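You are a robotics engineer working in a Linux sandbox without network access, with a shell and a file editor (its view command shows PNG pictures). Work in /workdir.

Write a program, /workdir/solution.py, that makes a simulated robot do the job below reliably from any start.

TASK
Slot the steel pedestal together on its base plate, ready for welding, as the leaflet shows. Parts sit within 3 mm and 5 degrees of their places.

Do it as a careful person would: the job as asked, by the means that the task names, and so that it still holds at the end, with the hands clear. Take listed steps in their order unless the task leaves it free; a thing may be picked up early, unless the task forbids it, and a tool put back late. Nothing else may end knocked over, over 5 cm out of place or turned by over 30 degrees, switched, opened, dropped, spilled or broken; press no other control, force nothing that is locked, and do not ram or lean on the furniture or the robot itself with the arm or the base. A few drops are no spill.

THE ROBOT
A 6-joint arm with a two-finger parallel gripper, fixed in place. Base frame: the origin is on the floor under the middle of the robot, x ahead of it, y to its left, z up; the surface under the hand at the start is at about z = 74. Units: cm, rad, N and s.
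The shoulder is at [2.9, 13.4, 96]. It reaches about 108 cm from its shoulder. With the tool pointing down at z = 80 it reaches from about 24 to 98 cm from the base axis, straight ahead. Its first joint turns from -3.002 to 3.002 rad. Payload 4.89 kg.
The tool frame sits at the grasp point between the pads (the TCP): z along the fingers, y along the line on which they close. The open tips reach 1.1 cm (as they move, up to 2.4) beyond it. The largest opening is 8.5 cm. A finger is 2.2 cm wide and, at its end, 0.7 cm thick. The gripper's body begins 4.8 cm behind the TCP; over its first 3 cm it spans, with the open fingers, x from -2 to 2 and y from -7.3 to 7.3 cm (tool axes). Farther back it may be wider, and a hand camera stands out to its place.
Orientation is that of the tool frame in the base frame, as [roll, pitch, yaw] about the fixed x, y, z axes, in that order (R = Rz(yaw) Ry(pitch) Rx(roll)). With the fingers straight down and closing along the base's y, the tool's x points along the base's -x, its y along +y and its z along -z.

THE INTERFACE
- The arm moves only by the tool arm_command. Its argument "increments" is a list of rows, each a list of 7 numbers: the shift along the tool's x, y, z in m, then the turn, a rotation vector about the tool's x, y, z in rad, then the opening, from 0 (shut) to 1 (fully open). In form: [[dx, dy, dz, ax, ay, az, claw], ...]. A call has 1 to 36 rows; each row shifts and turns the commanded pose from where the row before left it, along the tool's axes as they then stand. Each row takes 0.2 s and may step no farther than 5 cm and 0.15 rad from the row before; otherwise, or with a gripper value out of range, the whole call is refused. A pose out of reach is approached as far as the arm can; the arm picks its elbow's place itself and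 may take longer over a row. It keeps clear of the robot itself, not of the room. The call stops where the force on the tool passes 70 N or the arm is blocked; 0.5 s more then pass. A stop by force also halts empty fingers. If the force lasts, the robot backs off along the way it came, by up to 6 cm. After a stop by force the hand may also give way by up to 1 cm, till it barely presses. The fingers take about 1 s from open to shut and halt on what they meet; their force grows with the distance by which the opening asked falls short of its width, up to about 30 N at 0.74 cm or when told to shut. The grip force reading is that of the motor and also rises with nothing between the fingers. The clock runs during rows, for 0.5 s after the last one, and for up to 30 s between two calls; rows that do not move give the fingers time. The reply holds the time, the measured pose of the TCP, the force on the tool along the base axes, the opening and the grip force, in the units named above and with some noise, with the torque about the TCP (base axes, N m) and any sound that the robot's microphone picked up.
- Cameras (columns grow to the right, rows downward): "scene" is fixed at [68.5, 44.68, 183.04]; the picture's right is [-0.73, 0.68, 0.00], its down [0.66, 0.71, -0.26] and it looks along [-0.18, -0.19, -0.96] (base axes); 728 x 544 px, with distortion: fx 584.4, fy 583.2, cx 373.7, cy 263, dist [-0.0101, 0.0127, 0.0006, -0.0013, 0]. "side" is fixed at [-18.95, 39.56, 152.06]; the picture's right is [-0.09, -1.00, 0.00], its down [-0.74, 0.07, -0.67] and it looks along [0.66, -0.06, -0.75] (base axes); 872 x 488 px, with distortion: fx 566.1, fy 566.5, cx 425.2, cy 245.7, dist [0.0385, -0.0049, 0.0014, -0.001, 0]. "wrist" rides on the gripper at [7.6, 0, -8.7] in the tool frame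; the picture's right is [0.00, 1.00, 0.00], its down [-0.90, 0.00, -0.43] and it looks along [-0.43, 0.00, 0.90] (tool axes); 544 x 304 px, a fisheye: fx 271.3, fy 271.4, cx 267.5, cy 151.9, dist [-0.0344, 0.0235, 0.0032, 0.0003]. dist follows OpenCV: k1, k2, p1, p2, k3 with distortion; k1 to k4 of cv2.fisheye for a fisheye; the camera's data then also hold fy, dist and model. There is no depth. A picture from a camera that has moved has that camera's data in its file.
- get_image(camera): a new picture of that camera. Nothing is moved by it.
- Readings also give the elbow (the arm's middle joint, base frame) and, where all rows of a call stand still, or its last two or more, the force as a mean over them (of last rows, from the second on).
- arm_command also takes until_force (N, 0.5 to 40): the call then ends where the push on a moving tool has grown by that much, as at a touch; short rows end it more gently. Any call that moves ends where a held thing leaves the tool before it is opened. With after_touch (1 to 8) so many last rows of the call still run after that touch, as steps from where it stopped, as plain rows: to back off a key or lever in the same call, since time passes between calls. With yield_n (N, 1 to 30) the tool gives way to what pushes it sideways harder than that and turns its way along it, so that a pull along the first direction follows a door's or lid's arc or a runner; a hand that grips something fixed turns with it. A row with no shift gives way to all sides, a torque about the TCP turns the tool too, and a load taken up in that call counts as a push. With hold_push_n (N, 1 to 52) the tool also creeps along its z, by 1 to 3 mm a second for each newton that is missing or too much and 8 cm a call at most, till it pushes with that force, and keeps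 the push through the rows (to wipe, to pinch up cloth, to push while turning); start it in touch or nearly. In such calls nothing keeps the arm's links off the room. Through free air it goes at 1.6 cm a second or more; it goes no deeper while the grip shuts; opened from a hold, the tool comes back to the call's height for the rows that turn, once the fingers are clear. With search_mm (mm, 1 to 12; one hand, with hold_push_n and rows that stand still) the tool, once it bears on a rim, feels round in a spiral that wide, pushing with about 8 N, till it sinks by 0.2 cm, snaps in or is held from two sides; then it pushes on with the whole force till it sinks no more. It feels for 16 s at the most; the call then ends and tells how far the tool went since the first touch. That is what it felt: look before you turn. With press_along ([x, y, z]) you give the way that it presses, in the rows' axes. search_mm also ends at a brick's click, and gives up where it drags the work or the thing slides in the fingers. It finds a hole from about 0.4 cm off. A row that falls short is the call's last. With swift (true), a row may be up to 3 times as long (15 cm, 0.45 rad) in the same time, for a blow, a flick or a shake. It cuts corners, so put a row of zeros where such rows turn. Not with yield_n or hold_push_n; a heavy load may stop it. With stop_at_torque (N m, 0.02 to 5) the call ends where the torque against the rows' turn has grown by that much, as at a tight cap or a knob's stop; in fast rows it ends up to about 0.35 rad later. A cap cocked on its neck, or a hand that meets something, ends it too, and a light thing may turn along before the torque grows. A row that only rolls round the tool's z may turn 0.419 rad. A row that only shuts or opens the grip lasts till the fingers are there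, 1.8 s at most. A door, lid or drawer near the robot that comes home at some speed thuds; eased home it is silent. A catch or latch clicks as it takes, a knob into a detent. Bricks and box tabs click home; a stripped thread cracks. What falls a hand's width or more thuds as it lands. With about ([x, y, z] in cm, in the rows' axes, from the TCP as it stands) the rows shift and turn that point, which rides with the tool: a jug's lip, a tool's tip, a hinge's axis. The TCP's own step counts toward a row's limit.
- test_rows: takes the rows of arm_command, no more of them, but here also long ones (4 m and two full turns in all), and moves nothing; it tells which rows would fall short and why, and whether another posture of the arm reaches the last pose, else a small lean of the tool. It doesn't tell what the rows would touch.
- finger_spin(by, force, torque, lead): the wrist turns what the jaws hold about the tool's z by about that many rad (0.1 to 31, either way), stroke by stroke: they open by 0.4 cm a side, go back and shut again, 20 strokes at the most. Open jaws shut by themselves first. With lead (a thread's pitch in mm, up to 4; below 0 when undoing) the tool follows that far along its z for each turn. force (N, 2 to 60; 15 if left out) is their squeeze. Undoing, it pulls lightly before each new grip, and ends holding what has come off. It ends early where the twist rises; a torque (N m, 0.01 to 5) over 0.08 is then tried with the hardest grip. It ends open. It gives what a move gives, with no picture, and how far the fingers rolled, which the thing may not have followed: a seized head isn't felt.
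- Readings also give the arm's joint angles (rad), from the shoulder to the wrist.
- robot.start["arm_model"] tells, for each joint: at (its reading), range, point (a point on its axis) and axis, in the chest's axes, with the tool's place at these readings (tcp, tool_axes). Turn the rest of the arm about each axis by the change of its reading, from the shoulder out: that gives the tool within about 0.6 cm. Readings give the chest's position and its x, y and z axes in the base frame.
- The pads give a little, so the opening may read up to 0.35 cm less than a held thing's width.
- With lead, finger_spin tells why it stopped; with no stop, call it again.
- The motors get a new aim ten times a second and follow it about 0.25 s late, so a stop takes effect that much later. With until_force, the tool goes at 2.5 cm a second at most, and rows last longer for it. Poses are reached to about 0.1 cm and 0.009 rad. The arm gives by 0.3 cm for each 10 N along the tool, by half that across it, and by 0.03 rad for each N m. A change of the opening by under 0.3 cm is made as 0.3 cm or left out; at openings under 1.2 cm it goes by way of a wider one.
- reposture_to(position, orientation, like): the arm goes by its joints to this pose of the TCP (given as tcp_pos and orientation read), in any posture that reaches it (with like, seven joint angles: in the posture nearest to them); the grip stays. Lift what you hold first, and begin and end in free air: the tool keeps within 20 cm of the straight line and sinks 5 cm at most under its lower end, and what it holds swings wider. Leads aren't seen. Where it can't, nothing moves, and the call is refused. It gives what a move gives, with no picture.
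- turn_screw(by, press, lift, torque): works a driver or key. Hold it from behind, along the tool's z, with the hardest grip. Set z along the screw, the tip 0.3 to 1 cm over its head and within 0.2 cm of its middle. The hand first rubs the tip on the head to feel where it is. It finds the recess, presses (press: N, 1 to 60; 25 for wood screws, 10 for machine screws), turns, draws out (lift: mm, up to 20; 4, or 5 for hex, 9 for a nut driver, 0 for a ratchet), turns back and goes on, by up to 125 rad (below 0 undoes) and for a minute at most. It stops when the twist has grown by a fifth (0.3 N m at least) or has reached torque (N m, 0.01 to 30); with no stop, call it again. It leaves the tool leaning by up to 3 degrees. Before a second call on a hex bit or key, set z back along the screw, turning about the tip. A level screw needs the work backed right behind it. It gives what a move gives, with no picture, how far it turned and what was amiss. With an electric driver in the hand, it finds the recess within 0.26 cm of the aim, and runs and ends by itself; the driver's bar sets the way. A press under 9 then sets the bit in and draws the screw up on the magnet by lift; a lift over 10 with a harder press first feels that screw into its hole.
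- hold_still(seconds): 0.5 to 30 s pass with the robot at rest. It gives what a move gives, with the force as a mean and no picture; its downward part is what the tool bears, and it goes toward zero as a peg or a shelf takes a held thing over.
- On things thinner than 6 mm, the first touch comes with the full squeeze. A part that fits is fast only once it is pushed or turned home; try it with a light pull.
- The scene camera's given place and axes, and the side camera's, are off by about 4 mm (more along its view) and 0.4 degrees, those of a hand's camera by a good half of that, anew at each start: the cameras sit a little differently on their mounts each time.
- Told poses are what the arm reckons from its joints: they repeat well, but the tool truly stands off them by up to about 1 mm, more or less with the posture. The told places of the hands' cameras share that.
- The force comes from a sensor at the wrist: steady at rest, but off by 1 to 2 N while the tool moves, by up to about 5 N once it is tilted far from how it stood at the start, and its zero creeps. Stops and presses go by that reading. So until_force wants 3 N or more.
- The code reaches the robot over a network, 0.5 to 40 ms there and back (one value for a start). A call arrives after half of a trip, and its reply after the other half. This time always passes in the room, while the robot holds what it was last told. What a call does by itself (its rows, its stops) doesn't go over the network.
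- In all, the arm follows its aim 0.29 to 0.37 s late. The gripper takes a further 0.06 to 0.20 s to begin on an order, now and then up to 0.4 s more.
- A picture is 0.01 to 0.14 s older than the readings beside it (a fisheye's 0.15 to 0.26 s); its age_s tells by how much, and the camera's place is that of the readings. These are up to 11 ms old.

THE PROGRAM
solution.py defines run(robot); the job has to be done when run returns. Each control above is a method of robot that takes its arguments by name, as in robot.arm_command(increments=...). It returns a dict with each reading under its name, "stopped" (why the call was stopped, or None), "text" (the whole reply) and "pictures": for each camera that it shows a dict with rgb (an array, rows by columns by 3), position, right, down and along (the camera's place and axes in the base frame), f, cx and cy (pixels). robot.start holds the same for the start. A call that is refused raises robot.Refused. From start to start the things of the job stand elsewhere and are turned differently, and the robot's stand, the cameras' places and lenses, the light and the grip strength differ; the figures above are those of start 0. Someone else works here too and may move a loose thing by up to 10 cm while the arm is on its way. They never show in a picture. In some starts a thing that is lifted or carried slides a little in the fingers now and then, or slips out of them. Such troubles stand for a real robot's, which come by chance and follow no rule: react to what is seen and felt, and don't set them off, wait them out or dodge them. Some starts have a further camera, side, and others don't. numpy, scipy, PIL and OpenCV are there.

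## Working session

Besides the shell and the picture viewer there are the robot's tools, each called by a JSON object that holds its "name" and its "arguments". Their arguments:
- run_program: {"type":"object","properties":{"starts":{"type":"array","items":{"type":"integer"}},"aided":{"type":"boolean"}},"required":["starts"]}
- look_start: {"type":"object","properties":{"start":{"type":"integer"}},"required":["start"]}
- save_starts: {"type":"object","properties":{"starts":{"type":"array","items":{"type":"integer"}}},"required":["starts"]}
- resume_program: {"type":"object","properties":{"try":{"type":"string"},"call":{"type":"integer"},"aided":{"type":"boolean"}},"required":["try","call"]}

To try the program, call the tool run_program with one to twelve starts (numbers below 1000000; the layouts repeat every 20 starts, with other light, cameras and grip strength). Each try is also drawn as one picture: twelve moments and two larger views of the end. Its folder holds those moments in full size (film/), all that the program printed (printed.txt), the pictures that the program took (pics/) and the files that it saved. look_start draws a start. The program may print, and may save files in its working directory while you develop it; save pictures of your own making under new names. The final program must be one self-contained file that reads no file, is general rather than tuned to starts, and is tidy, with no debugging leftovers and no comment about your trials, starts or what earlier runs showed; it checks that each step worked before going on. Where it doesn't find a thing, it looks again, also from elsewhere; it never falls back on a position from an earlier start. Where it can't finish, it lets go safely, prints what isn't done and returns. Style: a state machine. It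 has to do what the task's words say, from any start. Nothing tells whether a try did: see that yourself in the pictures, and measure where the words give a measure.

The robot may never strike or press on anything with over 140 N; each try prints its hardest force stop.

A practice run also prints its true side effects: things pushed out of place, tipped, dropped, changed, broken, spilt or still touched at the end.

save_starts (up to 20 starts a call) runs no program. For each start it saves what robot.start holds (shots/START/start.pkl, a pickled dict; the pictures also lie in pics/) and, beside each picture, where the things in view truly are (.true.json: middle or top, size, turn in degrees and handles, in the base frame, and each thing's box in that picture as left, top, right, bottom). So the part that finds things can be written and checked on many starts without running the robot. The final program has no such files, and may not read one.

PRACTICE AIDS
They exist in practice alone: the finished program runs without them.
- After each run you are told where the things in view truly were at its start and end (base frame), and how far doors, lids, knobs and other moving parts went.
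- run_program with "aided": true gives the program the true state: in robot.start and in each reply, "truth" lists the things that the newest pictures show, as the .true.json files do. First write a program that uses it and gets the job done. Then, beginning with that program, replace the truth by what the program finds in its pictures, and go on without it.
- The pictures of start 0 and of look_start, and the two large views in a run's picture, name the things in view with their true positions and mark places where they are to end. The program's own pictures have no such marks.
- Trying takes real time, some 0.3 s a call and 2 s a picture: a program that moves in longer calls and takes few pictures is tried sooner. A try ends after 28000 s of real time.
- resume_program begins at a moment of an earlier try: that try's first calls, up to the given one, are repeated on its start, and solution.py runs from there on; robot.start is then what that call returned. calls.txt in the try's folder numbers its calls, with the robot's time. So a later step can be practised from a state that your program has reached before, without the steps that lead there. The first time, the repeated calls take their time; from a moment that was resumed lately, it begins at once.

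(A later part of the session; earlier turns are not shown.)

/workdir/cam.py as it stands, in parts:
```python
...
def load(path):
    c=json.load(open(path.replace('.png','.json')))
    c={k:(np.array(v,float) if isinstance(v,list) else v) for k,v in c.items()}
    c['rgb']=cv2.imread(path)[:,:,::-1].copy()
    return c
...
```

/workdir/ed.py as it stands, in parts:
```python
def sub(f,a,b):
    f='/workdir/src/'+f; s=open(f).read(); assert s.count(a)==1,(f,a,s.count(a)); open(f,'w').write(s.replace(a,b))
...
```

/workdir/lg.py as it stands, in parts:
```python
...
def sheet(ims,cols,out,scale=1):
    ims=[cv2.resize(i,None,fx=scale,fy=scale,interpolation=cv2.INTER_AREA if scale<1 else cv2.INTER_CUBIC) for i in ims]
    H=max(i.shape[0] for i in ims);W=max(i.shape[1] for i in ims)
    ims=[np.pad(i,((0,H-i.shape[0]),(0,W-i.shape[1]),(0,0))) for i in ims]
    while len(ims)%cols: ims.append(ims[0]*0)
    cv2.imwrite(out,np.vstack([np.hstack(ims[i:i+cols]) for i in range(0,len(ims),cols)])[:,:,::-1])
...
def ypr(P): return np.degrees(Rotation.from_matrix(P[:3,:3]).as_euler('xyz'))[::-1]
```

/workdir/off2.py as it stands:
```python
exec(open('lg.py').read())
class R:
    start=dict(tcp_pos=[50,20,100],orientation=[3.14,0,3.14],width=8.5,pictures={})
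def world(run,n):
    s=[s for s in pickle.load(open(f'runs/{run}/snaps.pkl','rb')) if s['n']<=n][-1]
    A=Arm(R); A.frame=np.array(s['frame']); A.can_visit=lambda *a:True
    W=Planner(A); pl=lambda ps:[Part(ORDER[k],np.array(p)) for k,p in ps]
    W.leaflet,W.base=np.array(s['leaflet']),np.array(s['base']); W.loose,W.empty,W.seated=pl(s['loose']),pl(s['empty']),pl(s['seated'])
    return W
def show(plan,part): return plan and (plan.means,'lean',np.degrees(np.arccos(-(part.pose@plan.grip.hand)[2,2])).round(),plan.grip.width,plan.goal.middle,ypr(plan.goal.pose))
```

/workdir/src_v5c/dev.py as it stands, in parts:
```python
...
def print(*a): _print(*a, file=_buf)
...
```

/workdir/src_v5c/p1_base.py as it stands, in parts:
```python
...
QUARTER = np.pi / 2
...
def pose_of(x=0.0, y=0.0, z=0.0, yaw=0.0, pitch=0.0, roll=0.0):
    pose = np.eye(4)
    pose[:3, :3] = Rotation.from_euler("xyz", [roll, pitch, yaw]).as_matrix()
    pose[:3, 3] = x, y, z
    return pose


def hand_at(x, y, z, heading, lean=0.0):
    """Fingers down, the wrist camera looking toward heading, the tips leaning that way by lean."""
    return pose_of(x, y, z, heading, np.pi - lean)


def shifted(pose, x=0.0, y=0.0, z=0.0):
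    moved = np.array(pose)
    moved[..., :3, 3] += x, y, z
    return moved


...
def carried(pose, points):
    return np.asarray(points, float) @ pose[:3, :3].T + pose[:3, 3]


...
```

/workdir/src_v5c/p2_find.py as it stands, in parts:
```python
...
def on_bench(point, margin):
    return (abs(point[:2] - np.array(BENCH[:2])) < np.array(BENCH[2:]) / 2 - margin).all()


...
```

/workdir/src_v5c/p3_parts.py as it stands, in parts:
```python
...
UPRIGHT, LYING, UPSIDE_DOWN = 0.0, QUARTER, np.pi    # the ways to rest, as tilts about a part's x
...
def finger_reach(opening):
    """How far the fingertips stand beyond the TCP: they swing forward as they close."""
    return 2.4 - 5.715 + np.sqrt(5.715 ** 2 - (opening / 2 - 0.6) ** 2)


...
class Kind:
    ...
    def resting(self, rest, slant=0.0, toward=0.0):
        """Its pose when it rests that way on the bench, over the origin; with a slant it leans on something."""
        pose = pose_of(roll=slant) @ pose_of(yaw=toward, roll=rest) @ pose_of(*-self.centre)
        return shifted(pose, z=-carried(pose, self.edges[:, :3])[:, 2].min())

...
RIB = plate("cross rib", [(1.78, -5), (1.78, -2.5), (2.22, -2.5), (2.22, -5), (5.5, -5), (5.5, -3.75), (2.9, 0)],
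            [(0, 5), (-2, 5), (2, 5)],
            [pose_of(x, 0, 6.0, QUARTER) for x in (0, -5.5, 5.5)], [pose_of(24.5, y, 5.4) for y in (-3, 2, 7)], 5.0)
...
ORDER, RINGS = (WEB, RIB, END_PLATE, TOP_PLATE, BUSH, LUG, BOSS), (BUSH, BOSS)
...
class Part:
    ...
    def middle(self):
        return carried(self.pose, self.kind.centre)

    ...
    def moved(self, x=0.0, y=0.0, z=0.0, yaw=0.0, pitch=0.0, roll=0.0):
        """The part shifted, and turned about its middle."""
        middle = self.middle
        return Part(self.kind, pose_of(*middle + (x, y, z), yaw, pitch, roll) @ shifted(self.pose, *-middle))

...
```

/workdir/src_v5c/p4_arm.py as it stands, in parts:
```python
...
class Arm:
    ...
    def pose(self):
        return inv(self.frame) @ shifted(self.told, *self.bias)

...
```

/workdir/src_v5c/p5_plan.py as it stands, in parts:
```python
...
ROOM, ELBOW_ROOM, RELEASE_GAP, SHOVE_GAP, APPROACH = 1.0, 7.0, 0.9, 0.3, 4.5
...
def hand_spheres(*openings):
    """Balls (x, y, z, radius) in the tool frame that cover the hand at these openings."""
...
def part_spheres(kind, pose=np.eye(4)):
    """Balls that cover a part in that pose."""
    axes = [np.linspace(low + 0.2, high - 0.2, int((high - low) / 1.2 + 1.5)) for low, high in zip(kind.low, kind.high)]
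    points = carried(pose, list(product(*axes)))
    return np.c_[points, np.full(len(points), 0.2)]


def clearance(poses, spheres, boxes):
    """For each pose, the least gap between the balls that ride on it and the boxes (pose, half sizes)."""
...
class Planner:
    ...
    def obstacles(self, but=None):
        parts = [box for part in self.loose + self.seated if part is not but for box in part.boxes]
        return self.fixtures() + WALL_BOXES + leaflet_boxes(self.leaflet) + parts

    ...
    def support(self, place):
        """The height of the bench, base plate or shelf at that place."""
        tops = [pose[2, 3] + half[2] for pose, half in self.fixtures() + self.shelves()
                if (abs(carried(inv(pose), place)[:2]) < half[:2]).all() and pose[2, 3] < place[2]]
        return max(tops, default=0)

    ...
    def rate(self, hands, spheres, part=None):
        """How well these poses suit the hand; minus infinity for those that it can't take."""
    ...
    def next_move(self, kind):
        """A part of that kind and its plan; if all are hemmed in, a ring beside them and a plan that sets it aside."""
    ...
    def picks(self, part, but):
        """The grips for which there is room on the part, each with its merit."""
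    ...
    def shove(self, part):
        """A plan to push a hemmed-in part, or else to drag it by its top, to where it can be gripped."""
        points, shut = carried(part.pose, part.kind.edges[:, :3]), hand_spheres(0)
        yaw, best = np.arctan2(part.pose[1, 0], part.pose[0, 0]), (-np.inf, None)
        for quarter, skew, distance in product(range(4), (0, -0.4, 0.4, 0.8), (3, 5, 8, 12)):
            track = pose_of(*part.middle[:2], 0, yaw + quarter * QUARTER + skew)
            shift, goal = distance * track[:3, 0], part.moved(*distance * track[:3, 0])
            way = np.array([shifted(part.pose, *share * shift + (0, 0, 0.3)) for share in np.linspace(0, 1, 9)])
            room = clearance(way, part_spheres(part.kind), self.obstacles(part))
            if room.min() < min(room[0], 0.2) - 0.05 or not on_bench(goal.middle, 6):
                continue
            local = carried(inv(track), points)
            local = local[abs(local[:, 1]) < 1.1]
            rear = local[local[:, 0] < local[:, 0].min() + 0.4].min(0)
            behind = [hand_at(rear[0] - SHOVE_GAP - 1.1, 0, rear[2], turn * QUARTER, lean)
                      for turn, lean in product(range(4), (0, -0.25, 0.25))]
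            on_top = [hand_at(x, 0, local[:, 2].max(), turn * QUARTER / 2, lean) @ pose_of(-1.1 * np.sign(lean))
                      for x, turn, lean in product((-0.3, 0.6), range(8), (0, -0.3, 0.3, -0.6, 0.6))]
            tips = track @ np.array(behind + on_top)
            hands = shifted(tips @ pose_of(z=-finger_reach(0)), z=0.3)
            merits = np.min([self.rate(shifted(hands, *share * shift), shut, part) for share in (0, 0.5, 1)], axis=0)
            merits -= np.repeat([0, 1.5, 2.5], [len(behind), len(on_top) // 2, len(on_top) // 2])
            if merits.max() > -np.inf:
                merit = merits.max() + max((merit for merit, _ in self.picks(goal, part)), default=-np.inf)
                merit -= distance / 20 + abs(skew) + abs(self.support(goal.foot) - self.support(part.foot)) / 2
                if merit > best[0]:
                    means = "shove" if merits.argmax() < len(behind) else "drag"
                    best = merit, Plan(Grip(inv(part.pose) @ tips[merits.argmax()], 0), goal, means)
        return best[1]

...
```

```bash
cd /workdir && sed -n 160,179p runs/042_start132/full.txt | cut -c1-330; ls runs/042_start132/pics | sed -n 45,62p
```

```text
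   [151] pic wrist tcp [12.3, -3.24, 14.47] 
   [153] pic wrist tcp [14.14, -4.06, 14.41] 
   [155] pic wrist tcp [15.89, -3.17, 14.43] 
     find ('cross rib', [14.1, -1.8, 0.7], 'cross rib [14.14, -1.79, 0.82] ypr [74.7, 3.0, 100.2]', 'TRUE-exp [-0.18, -0.08, -0.08] at [13.96, -1.87, 0.74] yaw 30.0 tilt 101')
     plan ('cross rib [14.14, -1.79, 0.82] ypr [74.7, 3.0, 100.2]', ('shove', 'pick', '[15.9, 4.8, 2.9] lean 0 twist -11', 'w', 0, 'tips', [6.8, 0.02, -2.5], 'to', 'cross rib [12.82, -6.61, 0.82] ypr [74.7, 3.0, 100.2]', '[14.6, -0.1, 2.9] lean 0 twist -12'))
== approach cross rib call 155 t=338.4 w=8.51
   [157] pic wrist tcp [15.94, 4.77, 7.42] TRUE-exp [-0.18, -0.08, -0.08] at [13.96, -1.87, 0.74] yaw 30.0 tilt 101
     fit_edges ([-0.026, 0.004, -0.0, -0.002, 0.0, -0.0], 1.0)
== shove cross rib call 157 t=356.0 w=0.0
   [158] t=357.3  at [15.92, 4.77, 4.42] F [-0.6, -0.5, 0.3] M [0.06, -0.1, 0.0] w 0.0 | None
   [159] t=360.5 4 at [15.94, 4.77, 2.46] F [0.0, -0.3, 0.5] M [0.02, 0.0, 0.01] w 0.0 | None
   [160] t=361.5  at [15.93, 4.76, 3.02] F [-1.0, -0.1, 0.1] M [0.0, -0.15, -0.01] w 0.0 | None
   [161] t=365.1 6 at [14.47, -0.53, 2.98] F [0.1, 0.2, 0.2] M [-0.01, 0.01, 0.0] w 0.0 | None
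   [162] t=366.7  at [14.6, -0.1, 7.02] F [-1.4, -0.3, 0.5] M [0.03, -0.19, -0.01] w 0.0 | None
== examine  call 162 t=366.7 w=0.0 lead 1.00 [12.8, -6.6, 0.0]
   [164] pic wrist tcp [11.01, -8.01, 13.67] 
   [166] pic wrist tcp [12.86, -8.91, 13.66] 
   [168] pic wrist tcp [14.64, -7.96, 13.68] 
     find ('cross rib', [12.8, -6.6, 0.0], 'cross rib [14.78, -2.66, 0.2] ypr [89.2, 0.0, 90.0]', 'TRUE-exp [-0.18, -0.13, -0.06] at [14.6, -2.79, 0.14] yaw 44.0 tilt 90')
     plan ('cross rib [14.78, -2.66, 0.2] ypr [89.2, 0.0, 90.0]', None)
054_wrist.json
054_wrist.png
057_wrist.json
057_wrist.png
059_wrist.json
059_wrist.png
062_wrist.json
062_wrist.png
064_wrist.json
064_wrist.png
066_wrist.json
066_wrist.png
069_wrist.json
069_wrist.png
071_wrist.json
071_wrist.png
074_wrist.json
074_wrist.png
```

```bash
cd /workdir && cat > q31.py <<'EOF'
exec(open('off2.py').read())
from PIL import Image
ims=[np.array(Image.open(f'runs/042_start132/pics/{n}_wrist.png').convert('RGB')) for n in (153,157,166,168)]
sheet(ims,2,'v/a.png')
EOF
ls runs/042_start132/pics | grep "^1[56]" | tr '\n' ' '; python3 q31.py; sed -n 1,40p src/p2_find.py; sed -n 150,200p src/p3_parts.py
```

```text
153_wrist.json 153_wrist.png 155_wrist.json 155_wrist.png 157_wrist.json 157_wrist.png 160_wrist.json 160_wrist.png 162_wrist.json 162_wrist.png 164_wrist.json 164_wrist.png 167_wrist.json 167_wrist.png 169_wrist.json 169_wrist.png 

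# ---------------------------------------------------------------- the bench

BENCH_HEIGHT, BENCH = 74.0, (0.0, 12.0, 120.0, 70.0)
BASE_TOP, RACK_TOP = 1.0, 1.4
BASE = (0.0, 0.0, 24.0, 14.0)
RACKS = ((-28.0, -3.0, 21.0, 25.0), (29.5, -3.0, 24.0, 25.0))
CORNERS = ((-10.3, 5.2), (10.3, 5.2), (-10.3, -5.2), (10.3, -5.2))
BASE_RIM = polygon(rectangle(*BASE), 1.0)
BASE_OUTLINE = np.vstack([BASE_RIM] + [circle(x, y, 0.72, hole=True) for x, y in CORNERS]
                         + [slot(x, y, 2.03, 0.44) for x in (-3, 3) for y in (-2, 2)]
                         + [slot(x, 0, 0.44, 2.03) for x in (-7.77, 7.77)])
LEAFLET_WIDTH, LEAFLET_HEIGHT, LEAFLET_LEAN, LEAFLET_FOOT = 42.0, 30.5, np.radians(30), 17.0


def block(x, y, length, width, top):
    """A box (pose, half sizes) that reaches from under the bench's top up to that height."""
    return pose_of(x, y, top - 5), np.array([length / 2, width / 2, 5])


def rim_boxes(frame, x, y, length, width, top):
    """Thin boxes along the four sides of a slab."""
    half, middle = np.array([length, width, top]) / 2, frame @ pose_of(x, y, top / 2)
    return [(middle @ pose_of(*side * axis * half), half * (1 - axis) + 0.15)
            for axis in np.eye(3)[:2] for side in (-1, 1)]


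BENCH_BOX, BASE_BOX = block(0, 0, 400, 400, 0), block(*BASE, BASE_TOP)
WALL_BOXES = [(pose_of(-112), np.array([50, 200, 200])),
              (pose_of(-62, -32), np.array([11, 12, 60]))]    # the wall and the extinguisher on it
RACK_BOXES = ([block(*rack, RACK_TOP) for rack in RACKS] + [block(x, -11, 1.2, 5.0, 2.4) for x in (24, 35)]
              + [block(x, -14, 1.2, 1.2, 1.9) for x in (-37, -19, 19, 40)])


def on_bench(point, margin):
    return (abs(point[:2] - np.array(BENCH[:2])) < np.array(BENCH[2:]) / 2 - margin).all()


def leaflet_boxes(leaflet):
    @property
    def middle(self):
        return carried(self.pose, self.kind.centre)

    @property
    def bottom(self):
        return carried(self.pose, self.kind.edges[:, :3])[:, 2].min()

    @property
    def foot(self):
        return np.array([*self.middle[:2], self.bottom])

    @property
    def box(self):
        return self.pose @ pose_of(*self.kind.centre), (self.kind.high - self.kind.low) / 2

    @property
    def boxes(self):
        """Like box, but in steps down a cross rib's sloping shoulders."""
        if self.kind is not RIB:
            return [self.box]
        return [(self.pose @ pose_of(z=-2.5 - drop / 2), np.array([3.42 + 0.69 * drop, 0.2, 2.5 - drop / 2]))
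                for drop in (0, 0.75, 1.5, 2.25, 3)]

    @property
    def rest(self):
        tilt = np.arccos(np.clip(self.pose[2, 2], -1, 1))
        return min(self.kind.rests, key=lambda rest: abs(rest - tilt))

    def moved(self, x=0.0, y=0.0, z=0.0, yaw=0.0, pitch=0.0, roll=0.0):
        """The part shifted, and turned about its middle."""
        middle = self.middle
        return Part(self.kind, pose_of(*middle + (x, y, z), yaw, pitch, roll) @ shifted(self.pose, *-middle))

    def levelled(self):
        """The part resting squarely, if that is within what a measurement may be off."""
        yaw = np.arctan2(self.pose[1, 0], self.pose[0, 0])
        level = Part(self.kind, pose_of(yaw=yaw) @ self.kind.resting(self.rest))
        level = level.moved(*self.middle - level.middle)
        gaps = carried(level.pose, self.kind.edges[:, :3]) - carried(self.pose, self.kind.edges[:, :3])
        return level if norm(gaps, axis=1).max() < 0.3 else self

    def sits_at(self, seat, within):
        turn = min(norm(turn_between(self.pose @ turn, seat.pose)) for turn in self.kind.turns)
        return norm(self.middle - seat.middle) < within and turn < 0.15


# ---------------------------------------------------------------- finding parts

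ANY_WAY, ON_THE_LEVEL = (1, 1, 1, 0.2, 0.1, 0.1), (0.5, 0.5, 0, 0.05, 0, 0)
Traceback (most recent call last):
  File "/workdir/q31.py", line 3, in <module>
    ims=[np.array(Image.open(f'runs/042_start132/pics/{n}_wrist.png').convert('RGB')) for n in (153,157,166,168)]
                  ~~~~~~~~~~^^^^^^^^^^^^^^^^^^^^^^^^^^^^^^^^^^^^^^^^^
FileNotFoundError: [Errno 2] No such file or directory: 'runs/042_start132/pics/166_wrist.png'
```

View /workdir/v/a.png

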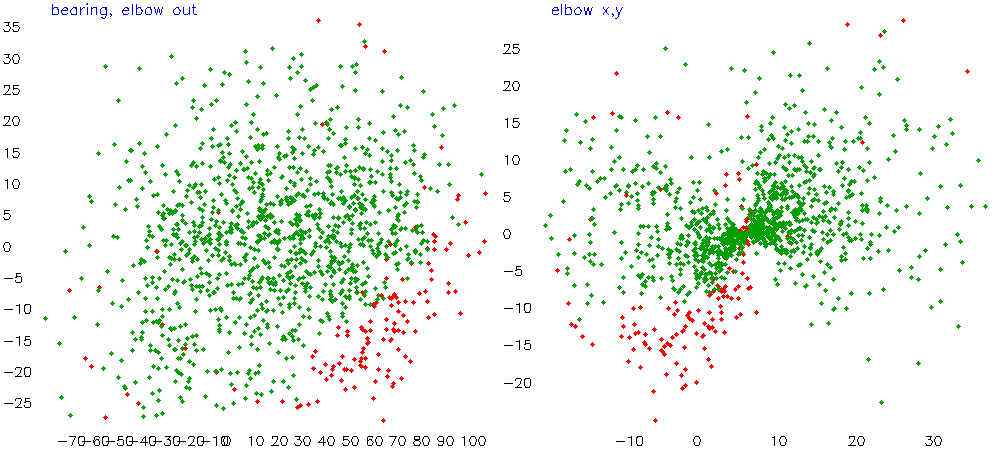

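```bash
cd /workdir && sed -i 's/(153,157,166,168)/(153,157,164,167)/' q31.py && python3 q31.py
```

```text
(no output)
```

View /workdir/v/a.png

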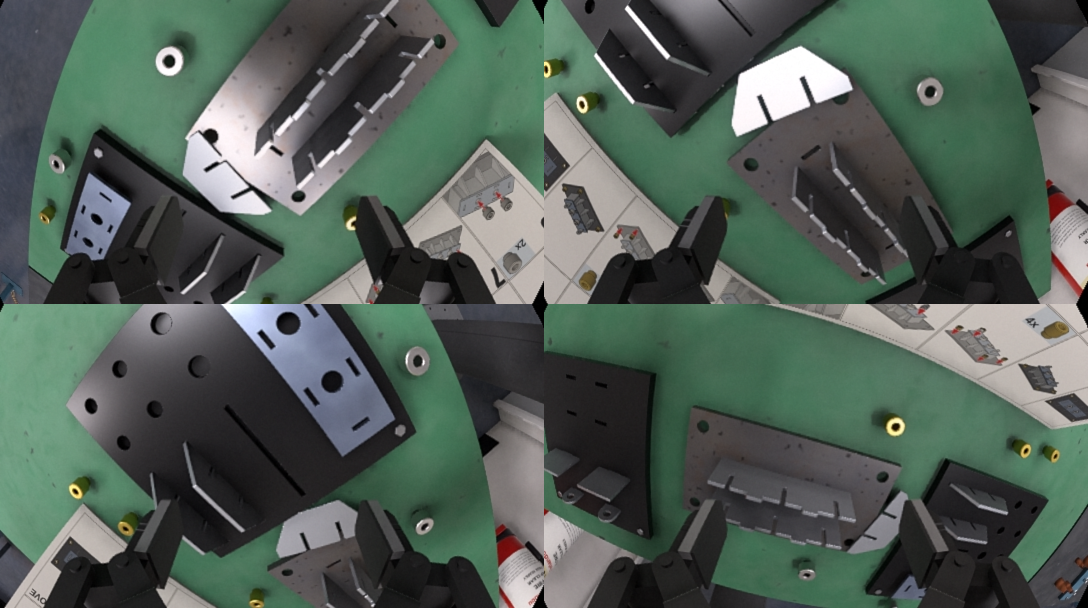

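```bash
cd /workdir && cat > q32.py <<'EOF'
exec(open('off2.py').read())
self=W=world('042_start132',228)
print([(p.kind.name,np.round(p.middle,1).tolist()) for p in W.loose]); print(W.leaflet[:3,3],ypr(W.leaflet)); print(W.arm.frame[:3,3])
part=[p for p in W.loose if p.kind is RIB][0]
points, shut = carried(part.pose, part.kind.edges[:, :3]), hand_spheres(0)
yaw, best = np.arctan2(part.pose[1, 0], part.pose[0, 0]), (-np.inf, None)
for quarter, skew, distance in product(range(4), (0, -0.4, 0.4, 0.8), (3, 5, 8, 12, 16, 20)):
    track = pose_of(*part.middle[:2], 0, yaw + quarter * QUARTER + skew)
    shift, goal = distance * track[:3, 0], part.moved(*distance * track[:3, 0])
    way = np.array([shifted(part.pose, *share * shift + (0, 0, 0.3)) for share in np.linspace(0, 1, 9)])
    room = clearance(way, part_spheres(part.kind), self.obstacles(part))
    if room.min() < min(room[0], 0.2) - 0.05 or not on_bench(goal.middle, 6):
        if skew==0 and quarter%2==0: print(quarter,distance,'blocked',room.round(2),on_bench(goal.middle, 6))
        continue
    local = carried(inv(track), points)
    local = local[abs(local[:, 1]) < 1.1]
    rear = local[local[:, 0] < local[:, 0].min() + 0.4].min(0)
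    behind = [hand_at(rear[0] - SHOVE_GAP - 1.1, 0, rear[2], turn * QUARTER, lean)
              for turn, lean in product(range(4), (0, -0.25, 0.25))]
    on_top = [hand_at(x, 0, local[:, 2].max(), turn * QUARTER / 2, lean) @ pose_of(-1.1 * np.sign(lean))
              for x, turn, lean in product((-0.3, 0.6), range(8), (0, -0.3, 0.3, -0.6, 0.6))]
    tips = track @ np.array(behind + on_top)
    hands = shifted(tips @ pose_of(z=-finger_reach(0)), z=0.3)
    merits = np.min([self.rate(shifted(hands, *share * shift), shut, part) for share in (0, 0.5, 1)], axis=0)
    print(quarter,skew,distance,merits[:12].max(),merits[12:].max(),[round(m,2) for m,_ in self.picks(goal, part)])
EOF
python3 q32.py
```

```text
[('wide bush', [-0.0, -13.9, 1.2]), ('cross rib', [14.8, -2.7, 0.2]), ('corner boss', [8.7, 11.5, 1.2]), ('corner boss', [35.2, -18.7, 1.2]), ('wide bush', [23.9, -18.4, 1.2]), ('corner boss', [34.7, 16.2, 1.2]), ('corner boss', [27.6, 14.8, 1.2]), ('end plate', [-23.0, -5.0, 3.4]), ('end plate', [-33.0, -5.0, 3.4]), ('top plate', [29.5, -11.0, 2.6]), ('lifting lug', [-24.0, -11.5, 2.8]), ('lifting lug', [-32.0, -11.5, 2.8])]
[12.274 19.65  -0.062] [1.019 0.    0.   ]
[42.552 39.6   74.062]
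0 0 3 0.44437900785962203 0.767633687547647 []
0 5 blocked [0.15 0.14 0.13 0.12 0.11 0.11 0.1  0.09 0.08] True
0 8 blocked [0.15 0.13 0.12 0.11 0.09 0.08 0.07 0.07 0.06] True
0 12 blocked [0.15 0.13 0.11 0.09 0.07 0.06 0.06 0.07 0.07] True
0 16 blocked [0.15 0.12 0.09 0.07 0.06 0.06 0.07 0.06 0.06] True
0 20 blocked [ 0.15  0.11  0.08  0.06  0.06  0.06  0.06 -0.47 -0.34] True
2 0 3 0.45470708294067186 0.7705410739539178 []
2 0 5 0.45305218344884096 0.7705410739539178 []
2 0 8 0.45033395100885626 0.7705410739539178 []
2 0 12 0.4461894354396761 0.7705410739539178 []
2 16 blocked [0.15 0.17 0.2  0.23 0.23 0.28 0.3  0.3  0.3 ] False
2 20 blocked [0.15 0.18 0.21 0.24 0.28 0.3  0.3  0.3  0.3 ] False
```

```bash
cd /workdir && cat > e1.py <<'EOF'
from ed import *
sub('p5_plan.py', '''        yaw, best = np.arctan2(part.pose[1, 0], part.pose[0, 0]), (-np.inf, None)
        for quarter, skew, distance in product(range(4), (0, -0.4, 0.4, 0.8), (3, 5, 8, 12)):
''', '''        yaw, best = np.arctan2(part.pose[1, 0], part.pose[0, 0]), (-np.inf, None)
        square = QUARTER * np.round(yaw / QUARTER) - yaw    # along the gaps between the base plate and the racks
        for quarter, skew, distance in product(range(4), (0, square, -0.4, 0.4, 0.8), (3, 5, 8, 12, 16)):
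''')
sub('p5_plan.py', '''            if room.min() < min(room[0], 0.2) - 0.05 or not on_bench(goal.middle, 6):
                continue''', '''            graze = max(0, min(room[0], 0.2) - room.min())
            if graze > 0.25 or not on_bench(goal.middle, 6):
                continue''')
sub('p5_plan.py', '''                merit -= distance / 20 + abs(skew) + abs(self.support(goal.foot) - self.support(part.foot)) / 2
''', '''                drop = abs(self.support(goal.foot) - self.support(part.foot))
                merit -= distance / 20 + abs(skew) + drop / 2 + 8 * graze
''')
EOF
python3 e1.py && ./build.sh final && cat > q33.py <<'EOF'
exec(open('off2.py').read())
import sys,time
from multiprocessing import Pool
RUNS=[f'042_start{n}' for n in (125,126,127,129,131,134,135,136)]+['038_start113','038_start115','038_start117','038_start118','038_start119','038_start124']
STAGE={0:0,1:2,2:5,5:10}
def trial(seed):
    rng=np.random.default_rng(seed); run=RUNS[rng.integers(len(RUNS))]; k=rng.choice([0,0,1,1,2,5]); kind=ORDER[k]
    S=pickle.load(open(f'runs/{run}/snaps.pkl','rb')); want=STAGE[k]+rng.integers(len(kind.seats))
    s=[s for s in S if len(s['seated'])==want][-1]; W=world(run,s['n'])
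    part=[p for p in W.loose if p.kind is kind][0]; a=part.middle; b=[e for e in W.empty if e.kind is kind][0].middle
    for _ in range(2000):
        xy=(a+(b-a)*rng.uniform())[:2]+rng.normal(0,3.5,2)
        yaw=rng.uniform(-np.pi,np.pi) if rng.uniform()<.6 else rng.integers(4)*QUARTER+rng.normal(0,.05)
        z=W.support(np.array([*xy,2.0]))
        pose=pose_of(*xy,z,yaw)@kind.resting(LYING)
        if clearance(shifted(pose[None],z=.2),part_spheres(kind),W.obstacles(part))[0]>0.03: break
    else: return None
    part.pose=pose; W.loose=[part]+[p for p in W.loose if p is not part]; steps=[]; first=(run,kind.name,want,np.round([*xy,z,np.degrees(yaw)],1).tolist())
    for i in range(6):
        plan=W.plan(part); p=part
        if not plan:
            others=[q for q in W.loose if q.kind is kind and q is not part]
            for q,e in zip(others,[e for e in W.empty if e.kind is kind]): W.loose.remove(q); W.empty.remove(e); W.seated.append(e)
            p,plan=W.next_move(kind)
        if not plan: return seed,first,steps+['NONE']
        steps.append(plan.means+('' if p is part else '-ring'))
        if plan.goal in W.empty: return seed,first,steps
        g=plan.goal; p.pose=shifted(g.pose,z=W.support(g.foot)-g.bottom) if plan.means in('shove','drag') else g.pose
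    return seed,first,steps+['LOOP']
if __name__=='__main__':
    R_=[r for r in Pool(int(sys.argv[3]) if len(sys.argv)>3 else 4).map(trial,range(int(sys.argv[1]),int(sys.argv[2])),1) if r]
    print(Counter(' '.join(r[2]) for r in R_).most_common())
    for r in R_:
        if r[2][-1] in('NONE','LOOP'): print(r)
EOF
nproc; time OMP_NUM_THREADS=1 OPENBLAS_NUM_THREADS=1 timeout 560 python3 q33.py 0 300 $(nproc)
```

```text
1675 solution.py
2
[('grasp scoop', 261), ('shove grasp scoop', 31), ('drag grasp scoop', 4), ('scoop', 2), ('NONE', 2)]
(96, ('038_start118', 'end plate', np.int64(6), [4.4, -3.1, 1.0, 179.9]), ['NONE'])
(186, ('042_start125', 'cross rib', np.int64(2), [7.1, 2.5, 1.0, 180.3]), ['NONE'])
real	2m8.743s
user	4m13.827s
sys	0m0.199s
```

```bash
cd /workdir && sed -n 182,325p runs/042_start128/full.txt | grep -v "pic wrist\|fit_edges" | cut -c1-290
```

```text
== put_aside long web call 287 t=575.3 w=0.41
== carry long web call 288 t=575.3 w=0.41
== set_down long web call 289 t=581.8 w=0.41
   [290] t=588.6 4 at [-0.02, -14.04, 6.67] F [0.2, -0.6, -2.3] M [0.1, 0.03, 0.0] w 0.41 | r 32: F
== release long web call 290 t=588.6 w=0.41
   [291] t=590.2  at [-0.01, -14.04, 6.67] F [0.4, -0.5, 0.0] M [0.09, 0.02, 0.0] w 1.29 | None
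   [292] t=591.6  at [-0.05, -14.01, 10.7] F [0.2, -0.6, -0.9] M [0.1, 0.0, -0.02] w 1.29 | None
== examine  call 292 t=591.6 w=1.29 lead 1.00 [0.0, -14.0, 0.0]
     find ('long web', [0.0, -14.0, 0.0], 'long web [0.84, -10.53, 0.2] ypr [-179.7, 0.0, 90.0]', 'TRUE-exp [0.1, 0.04, -0.04] at [0.94, -10.49, 0.16] yaw 135.0 tilt 90')
     plan ('long web [0.84, -10.53, 0.2] ypr [-179.7, 0.0, 90.0]', ('drag', 'pick', '[0.8, -10.2, 2.8] lean 0 twist -9', 'w', 0, 'tips', [-0.0, 0.2, -2.4], 'to', 'long web [0.86, -13.53, 0.2] ypr [-179.7, 0.0, 90.0]', '[0.9, -13.2, 2.8] lean 0 twist -9'))
== approach long web call 298 t=599.3 w=8.51
== shove long web call 300 t=632.5 w=0.0
   [301] t=633.8  at [0.88, -10.19, 4.26] F [-0.2, -0.4, -0.1] M [0.06, -0.04, 0.02] w 0.0 | None
   [302] t=636.9 4 at [0.86, -10.18, 2.75] F [-0.1, -0.5, -0.3] M [0.08, -0.03, 0.03] w 0.0 | r 13: F
   [303] t=638.0  at [0.86, -10.18, 2.74] F [-0.3, -0.7, 2.2] M [0.07, 0.01, 0.04] w 0.0 | None
   [304] t=639.2 6 at [0.89, -10.61, 2.74] F [-0.7, -1.2, 1.9] M [0.07, 0.01, -0.01] w 0.0 | r 4: F
   [305] t=640.8  at [0.87, -10.17, 6.57] F [0.1, -0.3, -1.1] M [0.05, 0.0, -0.01] w 0.0 | None
== examine  call 305 t=640.8 w=0.0 lead 1.00 [0.9, -13.5, -0.0]
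     find ('long web', [0.9, -13.5, -0.0], 'long web [0.85, -11.33, 0.2] ypr [-179.7, 0.0, 90.0]', 'TRUE-exp [0.1, -0.01, -0.04] at [0.94, -11.34, 0.16] yaw 135.0 tilt 90')
     plan ('long web [0.85, -11.33, 0.2] ypr [-179.7, 0.0, 90.0]', ('', 'pick', '[0.8, -11.1, 2.1] lean 0 twist -99', 'w', 5, 'tips', [0.0, -0.18, -2.5], 'to', 'long web [40.3, 1.67, 1.6] ypr [90.0, 0.0, 90.0]', '[40.5, 1.7, 3.5] lean 0 twist -40'))
== approach long web call 313 t=649.4 w=8.51
== grasp long web call 315 t=668.1 w=6.03
   [318] t=674.0 5 at [0.83, -11.26, 2.05] F [-0.6, -1.4, 0.6] M [0.13, -0.01, 0.0] w 6.03 | r 12: F
trouble: the part is not between the fingers
== recover long web call 321 t=678.4 w=0.0
== examine  call 323 t=682.5 w=0.85 lead 1.00 [0.8, -11.2, 0.7]
     find ('long web', [0.8, -11.2, 0.7], 'long web [0.85, -10.38, 0.2] ypr [-179.0, 0.0, 90.0]', 'TRUE-exp [0.1, 0.03, -0.04] at [0.94, -10.35, 0.16] yaw 136.0 tilt 90')
     plan ('long web [0.85, -10.38, 0.2] ypr [-179.0, 0.0, 90.0]', ('drag', 'pick', '[0.8, -10.1, 2.8] lean 0 twist 81', 'w', 0, 'tips', [-0.0, 0.2, -2.4], 'to', 'long web [0.93, -15.38, 0.2] ypr [-179.0, 0.0, 90.0]', '[0.9, -15.1, 2.8] lean 0 twist 80'))
== approach long web call 329 t=693.3 w=8.51
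== shove long web call 331 t=717.8 w=0.0
   [332] t=719.0  at [0.89, -10.07, 4.27] F [0.3, -0.5, -0.9] M [0.09, 0.01, 0.02] w 0.0 | None
   [333] t=722.1 4 at [0.89, -10.09, 2.76] F [0.0, -0.3, -0.5] M [0.04, 0.0, 0.01] w 0.0 | r 13: F
   [334] t=723.1  at [0.89, -10.08, 2.76] F [-0.7, -0.5, 2.1] M [0.03, -0.06, 0.03] w 0.0 | None
   [335] t=724.4 6 at [0.91, -10.66, 2.76] F [0.2, -0.2, 0.5] M [0.04, -0.07, 0.0] w 0.0 | r 4: F
   [336] t=726.0  at [0.9, -10.15, 6.6] F [-0.2, -0.3, -1.1] M [0.05, -0.05, -0.02] w 0.0 | None
== examine  call 336 t=726.0 w=0.0 lead 1.00 [0.9, -15.4, -0.0]
     find ('long web', [0.9, -15.4, -0.0], 'long web [0.87, -11.03, 0.2] ypr [179.6, 0.0, 90.0]', 'TRUE-exp [0.08, -0.03, -0.04] at [0.94, -11.06, 0.16] yaw 135.0 tilt 90')
     plan ('long web [0.87, -11.03, 0.2] ypr [179.6, 0.0, 90.0]', ('', 'pick', '[6.5, -10.9, 2.1] lean 0 twist -105', 'w', 5, 'tips', [-5.6, -0.18, -2.5], 'to', 'long web [40.3, 1.67, 1.6] ypr [90.0, 0.0, 90.0]', '[40.5, -3.9, 3.5] lean 0 twist -43'))
== approach long web call 344 t=734.5 w=8.47
== grasp long web call 346 t=767.8 w=5.99
   [350] t=774.3 5 at [6.49, -10.84, 2.22] F [-1.2, -1.2, 2.2] M [0.16, -0.09, 0.03] w 5.99 | r 10: F
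trouble: the part is not between the fingers
== recover long web call 352 t=777.3 w=0.0
== examine  call 354 t=780.6 w=1.0 lead 1.00 [6.5, -10.9, 0.7]
     find ('long web', [6.5, -10.9, 0.7], None, 'TRUE-exp [-5.54, -0.12, 2.16] at [0.94, -11.06, 0.16] yaw 135.0 tilt 90')
== examine  call 360 t=791.2 w=8.47 lead 1.00 [0.9, -11.0, -0.0]
     find ('long web', [0.9, -11.0, -0.0], 'long web [0.86, -11.02, 0.2] ypr [179.7, -0.0, 90.0]', 'TRUE-exp [0.09, -0.04, -0.04] at [0.94, -11.06, 0.16] yaw 135.0 tilt 90')
     plan ('long web [0.86, -11.02, 0.2] ypr [179.7, -0.0, 90.0]', ('', 'pick', '[-4.7, -10.8, 2.1] lean 0 twist -91', 'w', 5, 'tips', [5.6, -0.18, -2.5], 'to', 'long web [40.3, 1.67, 1.6] ypr [90.0, 0.0, 90.0]', '[40.5, 7.3, 3.5] lean 0 twist -37'))
== approach long web call 368 t=830.0 w=8.47
== grasp long web call 370 t=848.8 w=5.7
   [374] t=855.1 5 at [-4.71, -10.75, 2.32] F [-0.9, -1.1, 2.6] M [0.12, -0.06, 0.0] w 5.7 | r 10: F
trouble: the part is not between the fingers
== recover long web call 376 t=858.2 w=0.0
== examine  call 378 t=861.2 w=1.0 lead 1.00 [-4.7, -10.8, 0.7]
     find ('long web', [-4.7, -10.8, 0.7], None, 'TRUE-exp [5.87, 0.07, 2.16] at [1.16, -10.7, 0.16] yaw 131.0 tilt 90')
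== examine  call 384 t=871.9 w=8.47 lead 1.00 [0.9, -11.0, -0.0]
     find ('long web', [0.9, -11.0, -0.0], 'long web [1.02, -10.69, 0.2] ypr [176.1, -0.0, 90.0]', 'TRUE-exp [0.13, -0.01, -0.04] at [1.16, -10.7, 0.16] yaw 131.0 tilt 90')
     plan ('long web [1.02, -10.69, 0.2] ypr [176.1, -0.0, 90.0]', ('', 'pick', '[6.6, -10.9, 2.1] lean 0 twist -101', 'w', 5, 'tips', [-5.6, -0.18, -2.5], 'to', 'long web [40.3, 1.67, 1.6] ypr [90.0, 0.0, 90.0]', '[40.5, -3.9, 3.5] lean 0 twist -43'))
== approach long web call 392 t=910.7 w=8.47
== grasp long web call 394 t=928.5 w=6.07
   [400] t=937.4 5 at [6.6, -10.82, 2.25] F [-1.1, -1.1, 1.8] M [0.12, -0.08, 0.02] w 6.07 | r 12: F
trouble: the part is not between the fingers
== recover long web call 403 t=941.4 w=0.0
== examine  call 405 t=944.9 w=1.0 lead 1.00 [6.6, -10.8, 0.7]
     find ('long web', [6.6, -10.8, 0.7], None, 'TRUE-exp [-5.56, 0.48, 2.16] at [1.02, -10.28, 0.16] yaw 135.0 tilt 90')
== examine  call 411 t=955.5 w=8.47 lead 1.00 [1.0, -10.7, -0.0]
     find ('long web', [1.0, -10.7, -0.0], 'long web [0.91, -10.31, 0.2] ypr [-179.9, -0.0, 90.0]', 'TRUE-exp [0.11, 0.03, -0.04] at [1.02, -10.28, 0.16] yaw 135.0 tilt 90')
     plan ('long web [0.91, -10.31, 0.2] ypr [-179.9, -0.0, 90.0]', ('shove', 'pick', '[-8.0, -10.3, 2.4] lean 0 twist 2', 'w', 0, 'tips', [8.9, -0.2, -2.7], 'to', 'long web [8.91, -10.29, 0.2] ypr [-179.9, -0.0, 90.0]', '[0.0, -10.3, 2.4] lean 0 twist -7'))
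== approach long web call 417 t=994.3 w=8.47
== shove long web call 419 t=1016.4 w=0.0
   [420] t=1017.7  at [-8.0, -10.4, 3.9] F [-0.1, -0.4, 0.1] M [0.1, -0.04, 0.02] w 0.0 | None
   [421] t=1020.9 4 at [-8.01, -10.31, 2.37] F [-0.2, -0.6, 0.2] M [0.07, -0.04, 0.02] w 0.0 | r 13: F
   [422] t=1021.9  at [-8.01, -10.32, 2.46] F [-0.6, -0.4, -0.7] M [0.1, -0.13, 0.0] w 0.0 | None
   [423] t=1026.9 6 at [0.55, -10.35, 2.48] F [-0.4, 0.0, -0.3] M [0.06, -0.03, -0.02] w 0.0 | None
   [424] t=1028.5  at [0.07, -10.3, 6.48] F [-0.7, -0.5, -1.3] M [0.1, -0.12, 0.0] w 0.0 | None
== examine  call 424 t=1028.5 w=0.0 lead 1.00 [8.9, -10.3, -0.0]
     find ('long web', [8.9, -10.3, -0.0], 'long web [8.68, -10.34, 0.2] ypr [-180.0, 0.0, 90.0]', 'TRUE-exp [0.11, -0.08, -0.04] at [8.79, -10.42, 0.16] yaw 135.0 tilt 90')
     plan ('long web [8.68, -10.34, 0.2] ypr [-180.0, 0.0, 90.0]', ('', 'pick', '[14.3, -10.1, 2.1] lean 0 twist -114', 'w', 5, 'tips', [-5.6, -0.18, -2.5], 'to', 'long web [40.3, 1.67, 1.6] ypr [90.0, 0.0, 90.0]', '[40.5, -3.9, 3.5] lean 0 twist -43'))
== approach long web call 432 t=1036.8 w=8.51
== grasp long web call 434 t=1055.4 w=6.03
   [437] t=1061.7 5 at [14.22, -10.11, 1.82] F [-1.1, -0.9, 4.3] M [0.12, -0.04, 0.0] w 6.03 | None
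== carry long web call 440 t=1065.9 w=5.0
== set_down long web call 441 t=1070.3 w=5.0
   [442] t=1075.5 4 at [40.44, -3.77, 3.54] F [-0.5, -0.6, -2.8] M [0.02, 0.02, 0.01] w 5.0 | r 23: F
== release long web call 442 t=1075.5 w=5.0
   [443] t=1077.1  at [40.45, -3.76, 3.55] F [-0.3, -0.3, -0.3] M [0.07, -0.06, 0.01] w 5.96 | None
   [444] t=1078.5  at [40.46, -3.79, 7.54] F [-0.2, -0.2, -1.0] M [0.06, -0.04, -0.02] w 5.96 | None
== examine  call 444 t=1078.5 w=5.96 lead 1.00 [40.3, 1.7, 1.4]
     find ('long web', [40.3, 1.7, 1.4], 'long web [40.28, 1.78, 1.6] ypr [89.9, 0.0, 90.0]', 'TRUE-exp [0.13, 0.02, -0.04] at [40.4, 1.8, 1.56] yaw 45.0 tilt 90')
     plan ('long web [40.28, 1.78, 1.6] ypr [89.9, 0.0, 90.0]', ('scoop', 'pick', '[42.2, 1.8, 1.6] lean 90 twist -90', 'w', 0.4, 'tips', [0.0, 0.0, -3.2], 'to', 'long web [0.0, 2.0, 3.3] ypr [180.0, 0.0, 0.0]', '[0.0, 2.0, 5.2] lean 0 twist -96'))
== approach long web call 452 t=1086.8 w=8.51
```

```bash
cd /workdir && for r in 042_start128 042_start133 038_start120 038_start122 038_start123 033_start91 033_start95; do echo "#### $r"; awk '/== carry long web/{buf=""} {buf=buf"\n"$0} /PROBE long web False/{print buf; n=4; buf=""} n>0&&/pic wrist/{print; n=0}' runs/$r/full.txt | grep "pic wrist\|PROBE\|\] t=" | awk '/\] t=/{c++; if(c<=4)print; next} {c=0; print}' | cut -c1-150; done
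```

```text
#### 042_start128
   [168] pic wrist tcp [0.07, -2.13, 9.21] TRUE-exp [-0.36, -0.01, -0.37] at [-0.33, -2.15, 6.96] yaw -45.0 tilt 6
   [171] t=404.5 5 at [-0.58, -2.53, 6.82] F [0.1, -1.1, -2.4] M [0.14, -0.02, 0.02] w 0.41 | r 16: F
   [173] t=407.4 5 at [0.06, -2.0, 6.81] F [0.3, -0.9, -2.2] M [0.11, 0.02, 0.01] w 0.41 | r 5: F
   [178] t=414.1 5 at [-0.15, -1.9, 6.81] F [0.2, -0.6, -2.1] M [0.09, -0.01, 0.01] w 0.41 | r 8: F
   [180] t=417.9 5 at [-0.02, -2.1, 6.81] F [0.3, -0.8, -2.1] M [0.1, 0.03, -0.01] w 0.41 | r 9: F
     PROBE long web False off [-0.63, -0.59, 2.48] touches 30 slide 2.48
   [287] pic wrist tcp [0.05, -2.98, 19.95] TRUE-exp [0.12, 0.88, -1.61] at [0.17, -2.08, 16.46] yaw -135.0 tilt 0
#### 042_start133
   [112] pic wrist tcp [-0.03, -1.98, 9.27] TRUE-exp [-3.1, -0.02, -2.93] at [-3.13, -2.01, 4.46] yaw -45.0 tilt 1
   [114] t=226.2 5 at [0.62, -2.51, 8.92] F [0.2, -0.3, 0.8] M [0.08, -0.06, -0.01] w 0.38 | r 5: F
     PROBE long web False off [0.6, -0.51, 3.74] touches 0 slide 3.74
   [120] pic wrist tcp [-0.01, -2.03, 9.22] TRUE-exp [-3.18, -0.05, -0.28] at [-3.2, -2.08, 7.06] yaw -45.0 tilt 0
   [120] pic wrist tcp [-0.01, -2.03, 9.22] TRUE-exp [-3.18, -0.05, -0.28] at [-3.2, -2.08, 7.06] yaw -45.0 tilt 0
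   [123] t=243.0 5 at [0.67, -2.55, 6.32] F [-0.3, -0.6, -2.7] M [0.0, -0.1, 0.01] w 0.38 | r 18: F
   [128] t=249.4 5 at [0.09, -2.01, 6.32] F [-0.4, 0.1, -2.4] M [-0.08, -0.09, 0.01] w 0.38 | r 5: F
   [131] t=254.4 5 at [-0.01, -2.02, 6.34] F [-0.6, -0.5, -2.3] M [-0.01, -0.13, 0.0] w 0.38 | r 9: F
   [136] t=261.7 5 at [-0.05, -1.86, 6.32] F [-0.8, 0.1, -2.3] M [-0.07, -0.16, 0.01] w 0.38 | r 9: F
     PROBE long web False off [0.05, -0.31, 1.98] touches 30 slide 1.98
   [233] pic wrist tcp [0.01, -2.97, 20.02] TRUE-exp [0.11, 2.92, -1.08] at [0.12, -0.03, 17.06] yaw -135.0 tilt 0
#### 038_start120
   [87] pic wrist tcp [0.08, 1.98, 9.27] TRUE-exp [-3.68, 0.05, -2.87] at [-3.66, 2.02, 4.48] yaw -45.0 tilt 0
   [89] t=179.2 5 at [0.69, 2.67, 8.99] F [0.8, 0.5, 0.2] M [-0.01, 0.07, 0.0] w 0.4 | r 5: F
     PROBE long web False off [0.63, 0.67, 3.77] touches 0 slide 3.77
   [95] pic wrist tcp [0.04, 1.93, 9.28] TRUE-exp [-3.65, 0.1, -0.18] at [-3.66, 2.02, 7.18] yaw -45.0 tilt 0
   [95] pic wrist tcp [0.04, 1.93, 9.28] TRUE-exp [-3.65, 0.1, -0.18] at [-3.66, 2.02, 7.18] yaw -45.0 tilt 0
   [98] t=196.2 5 at [0.7, 2.69, 6.29] F [0.0, 0.1, -2.6] M [-0.09, -0.05, 0.0] w 0.4 | r 18: F
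   [101] t=200.1 5 at [0.05, 2.03, 6.32] F [0.1, 0.3, -2.5] M [-0.12, -0.05, 0.04] w 0.4 | r 4: F
   [103] t=203.8 5 at [0.14, 1.85, 6.28] F [0.0, 0.0, -2.2] M [-0.06, -0.07, 0.01] w 0.4 | r 9: F
   [105] t=207.7 5 at [0.0, 1.91, 6.3] F [0.3, 0.2, -2.2] M [-0.09, -0.01, 0.02] w 0.4 | r 9: F
     PROBE long web False off [0.13, -0.07, 2.3] touches 30 slide 2.3
   [191] pic wrist tcp [-0.04, -3.04, 19.98] TRUE-exp [0.06, 3.87, -1.38] at [0.02, 0.89, 16.68] yaw -135.0 tilt 0
#### 038_start122
   [93] pic wrist tcp [0.02, 2.01, 9.25] TRUE-exp [-3.49, -0.02, -2.77] at [-3.5, 1.99, 4.58] yaw -45.0 tilt 1
   [96] t=202.7 5 at [0.71, 2.6, 8.88] F [-0.4, 0.3, -2.2] M [-0.09, -0.12, 0.01] w 0.4 | r 5: F
     PROBE long web False off [0.67, 0.6, 3.68] touches 0 slide 3.68
   [102] pic wrist tcp [-0.0, 1.97, 9.27] TRUE-exp [-3.46, 0.02, -0.09] at [-3.5, 1.99, 7.28] yaw -45.0 tilt 1
   [102] pic wrist tcp [-0.0, 1.97, 9.27] TRUE-exp [-3.46, 0.02, -0.09] at [-3.5, 1.99, 7.28] yaw -45.0 tilt 1
   [105] t=221.2 5 at [0.71, 2.62, 6.23] F [0.0, 0.0, -2.1] M [-0.04, -0.04, 0.01] w 0.4 | r 18: F
   [107] t=224.5 5 at [-0.02, 2.03, 6.23] F [0.0, 0.3, -1.8] M [-0.05, -0.04, -0.01] w 0.4 | r 6: F
   [109] t=228.4 5 at [0.19, 1.94, 6.23] F [-0.4, 0.4, -1.8] M [-0.1, -0.11, 0.01] w 0.4 | r 9: F
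   [114] t=235.7 5 at [0.04, 1.85, 6.21] F [0.0, 0.4, -2.1] M [-0.12, -0.06, 0.01] w 0.4 | r 9: F
     PROBE long web False off [0.11, -0.39, 1.0] touches 29 slide 1.0
   [216] pic wrist tcp [-0.06, -3.1, 20.0] TRUE-exp [0.09, 3.63, -0.12] at [0.03, 0.57, 17.98] yaw -134.0 tilt 0
#### 038_start123
   [82] pic wrist tcp [0.04, 2.02, 9.33] TRUE-exp [-4.7, 0.03, -2.93] at [-4.63, 2.05, 4.46] yaw -45.0 tilt 0
   [84] t=186.5 5 at [0.64, 2.59, 9.0] F [0.4, -0.2, -1.5] M [-0.04, -0.02, 0.01] w 0.41 | r 5: F
     PROBE long web False off [0.67, 0.59, 3.76] touches 0 slide 3.76
   [90] pic wrist tcp [-0.07, 2.01, 9.29] TRUE-exp [-4.71, 0.05, -0.19] at [-4.77, 2.05, 7.16] yaw -45.0 tilt 1
   [90] pic wrist tcp [-0.07, 2.01, 9.29] TRUE-exp [-4.71, 0.05, -0.19] at [-4.77, 2.05, 7.16] yaw -45.0 tilt 1
   [92] t=201.3 5 at [0.51, 2.61, 6.36] F [-0.2, 0.2, -1.3] M [-0.09, -0.09, 0.0] w 0.41 | r 17: F
   [97] t=207.6 5 at [0.03, 2.03, 6.35] F [0.2, 0.4, -1.2] M [-0.14, -0.04, 0.0] w 0.41 | r 5: F
   [101] t=213.4 5 at [-0.12, 1.97, 6.36] F [0.2, -0.2, -1.8] M [-0.05, -0.05, 0.0] w 0.41 | r 9: F
   [103] t=217.3 5 at [0.04, 1.88, 6.35] F [0.1, 0.1, -1.6] M [-0.09, -0.07, 0.02] w 0.41 | r 9: F
     PROBE long web False off [-0.26, 0.37, 1.12] touches 29 slide 1.12
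   [191] pic wrist tcp [0.06, -2.97, 19.94] TRUE-exp [-0.09, 4.7, -0.24] at [-0.03, 1.7, 17.76] yaw -135.0 tilt 1
#### 033_start91
   [88] pic wrist tcp [-0.03, 2.05, 9.31] TRUE-exp [-1.7, -0.1, -3.25] at [-1.7, 1.95, 4.18] yaw -45.0 tilt 1
   [91] t=183.4 5 at [0.6, 2.65, 9.28] F [-0.1, 0.6, 0.0] M [-0.08, 0.05, 0.03] w 0.39 | r 3: F
   [94] t=187.3 5 at [-0.0, 2.05, 9.28] F [0.3, 0.2, -2.3] M [-0.06, 0.04, 0.02] w 0.39 | r 5: F
   [99] t=194.0 5 at [-0.14, 1.9, 9.28] F [0.5, 0.1, -1.4] M [-0.04, 0.06, 0.02] w 0.39 | r 9: F
   [103] t=199.7 5 at [-0.0, 1.88, 9.32] F [0.3, 0.4, -2.0] M [-0.09, 0.04, -0.01] w 0.39 | r 9: F
     PROBE long web False off [0.09, -0.02, 4.09] touches 29 slide 4.09
   [206] pic wrist tcp [0.01, -2.97, 20.02] TRUE-exp [0.05, 1.65, -3.26] at [0.07, -1.38, 14.88] yaw -135.0 tilt 2
#### 033_start95
```

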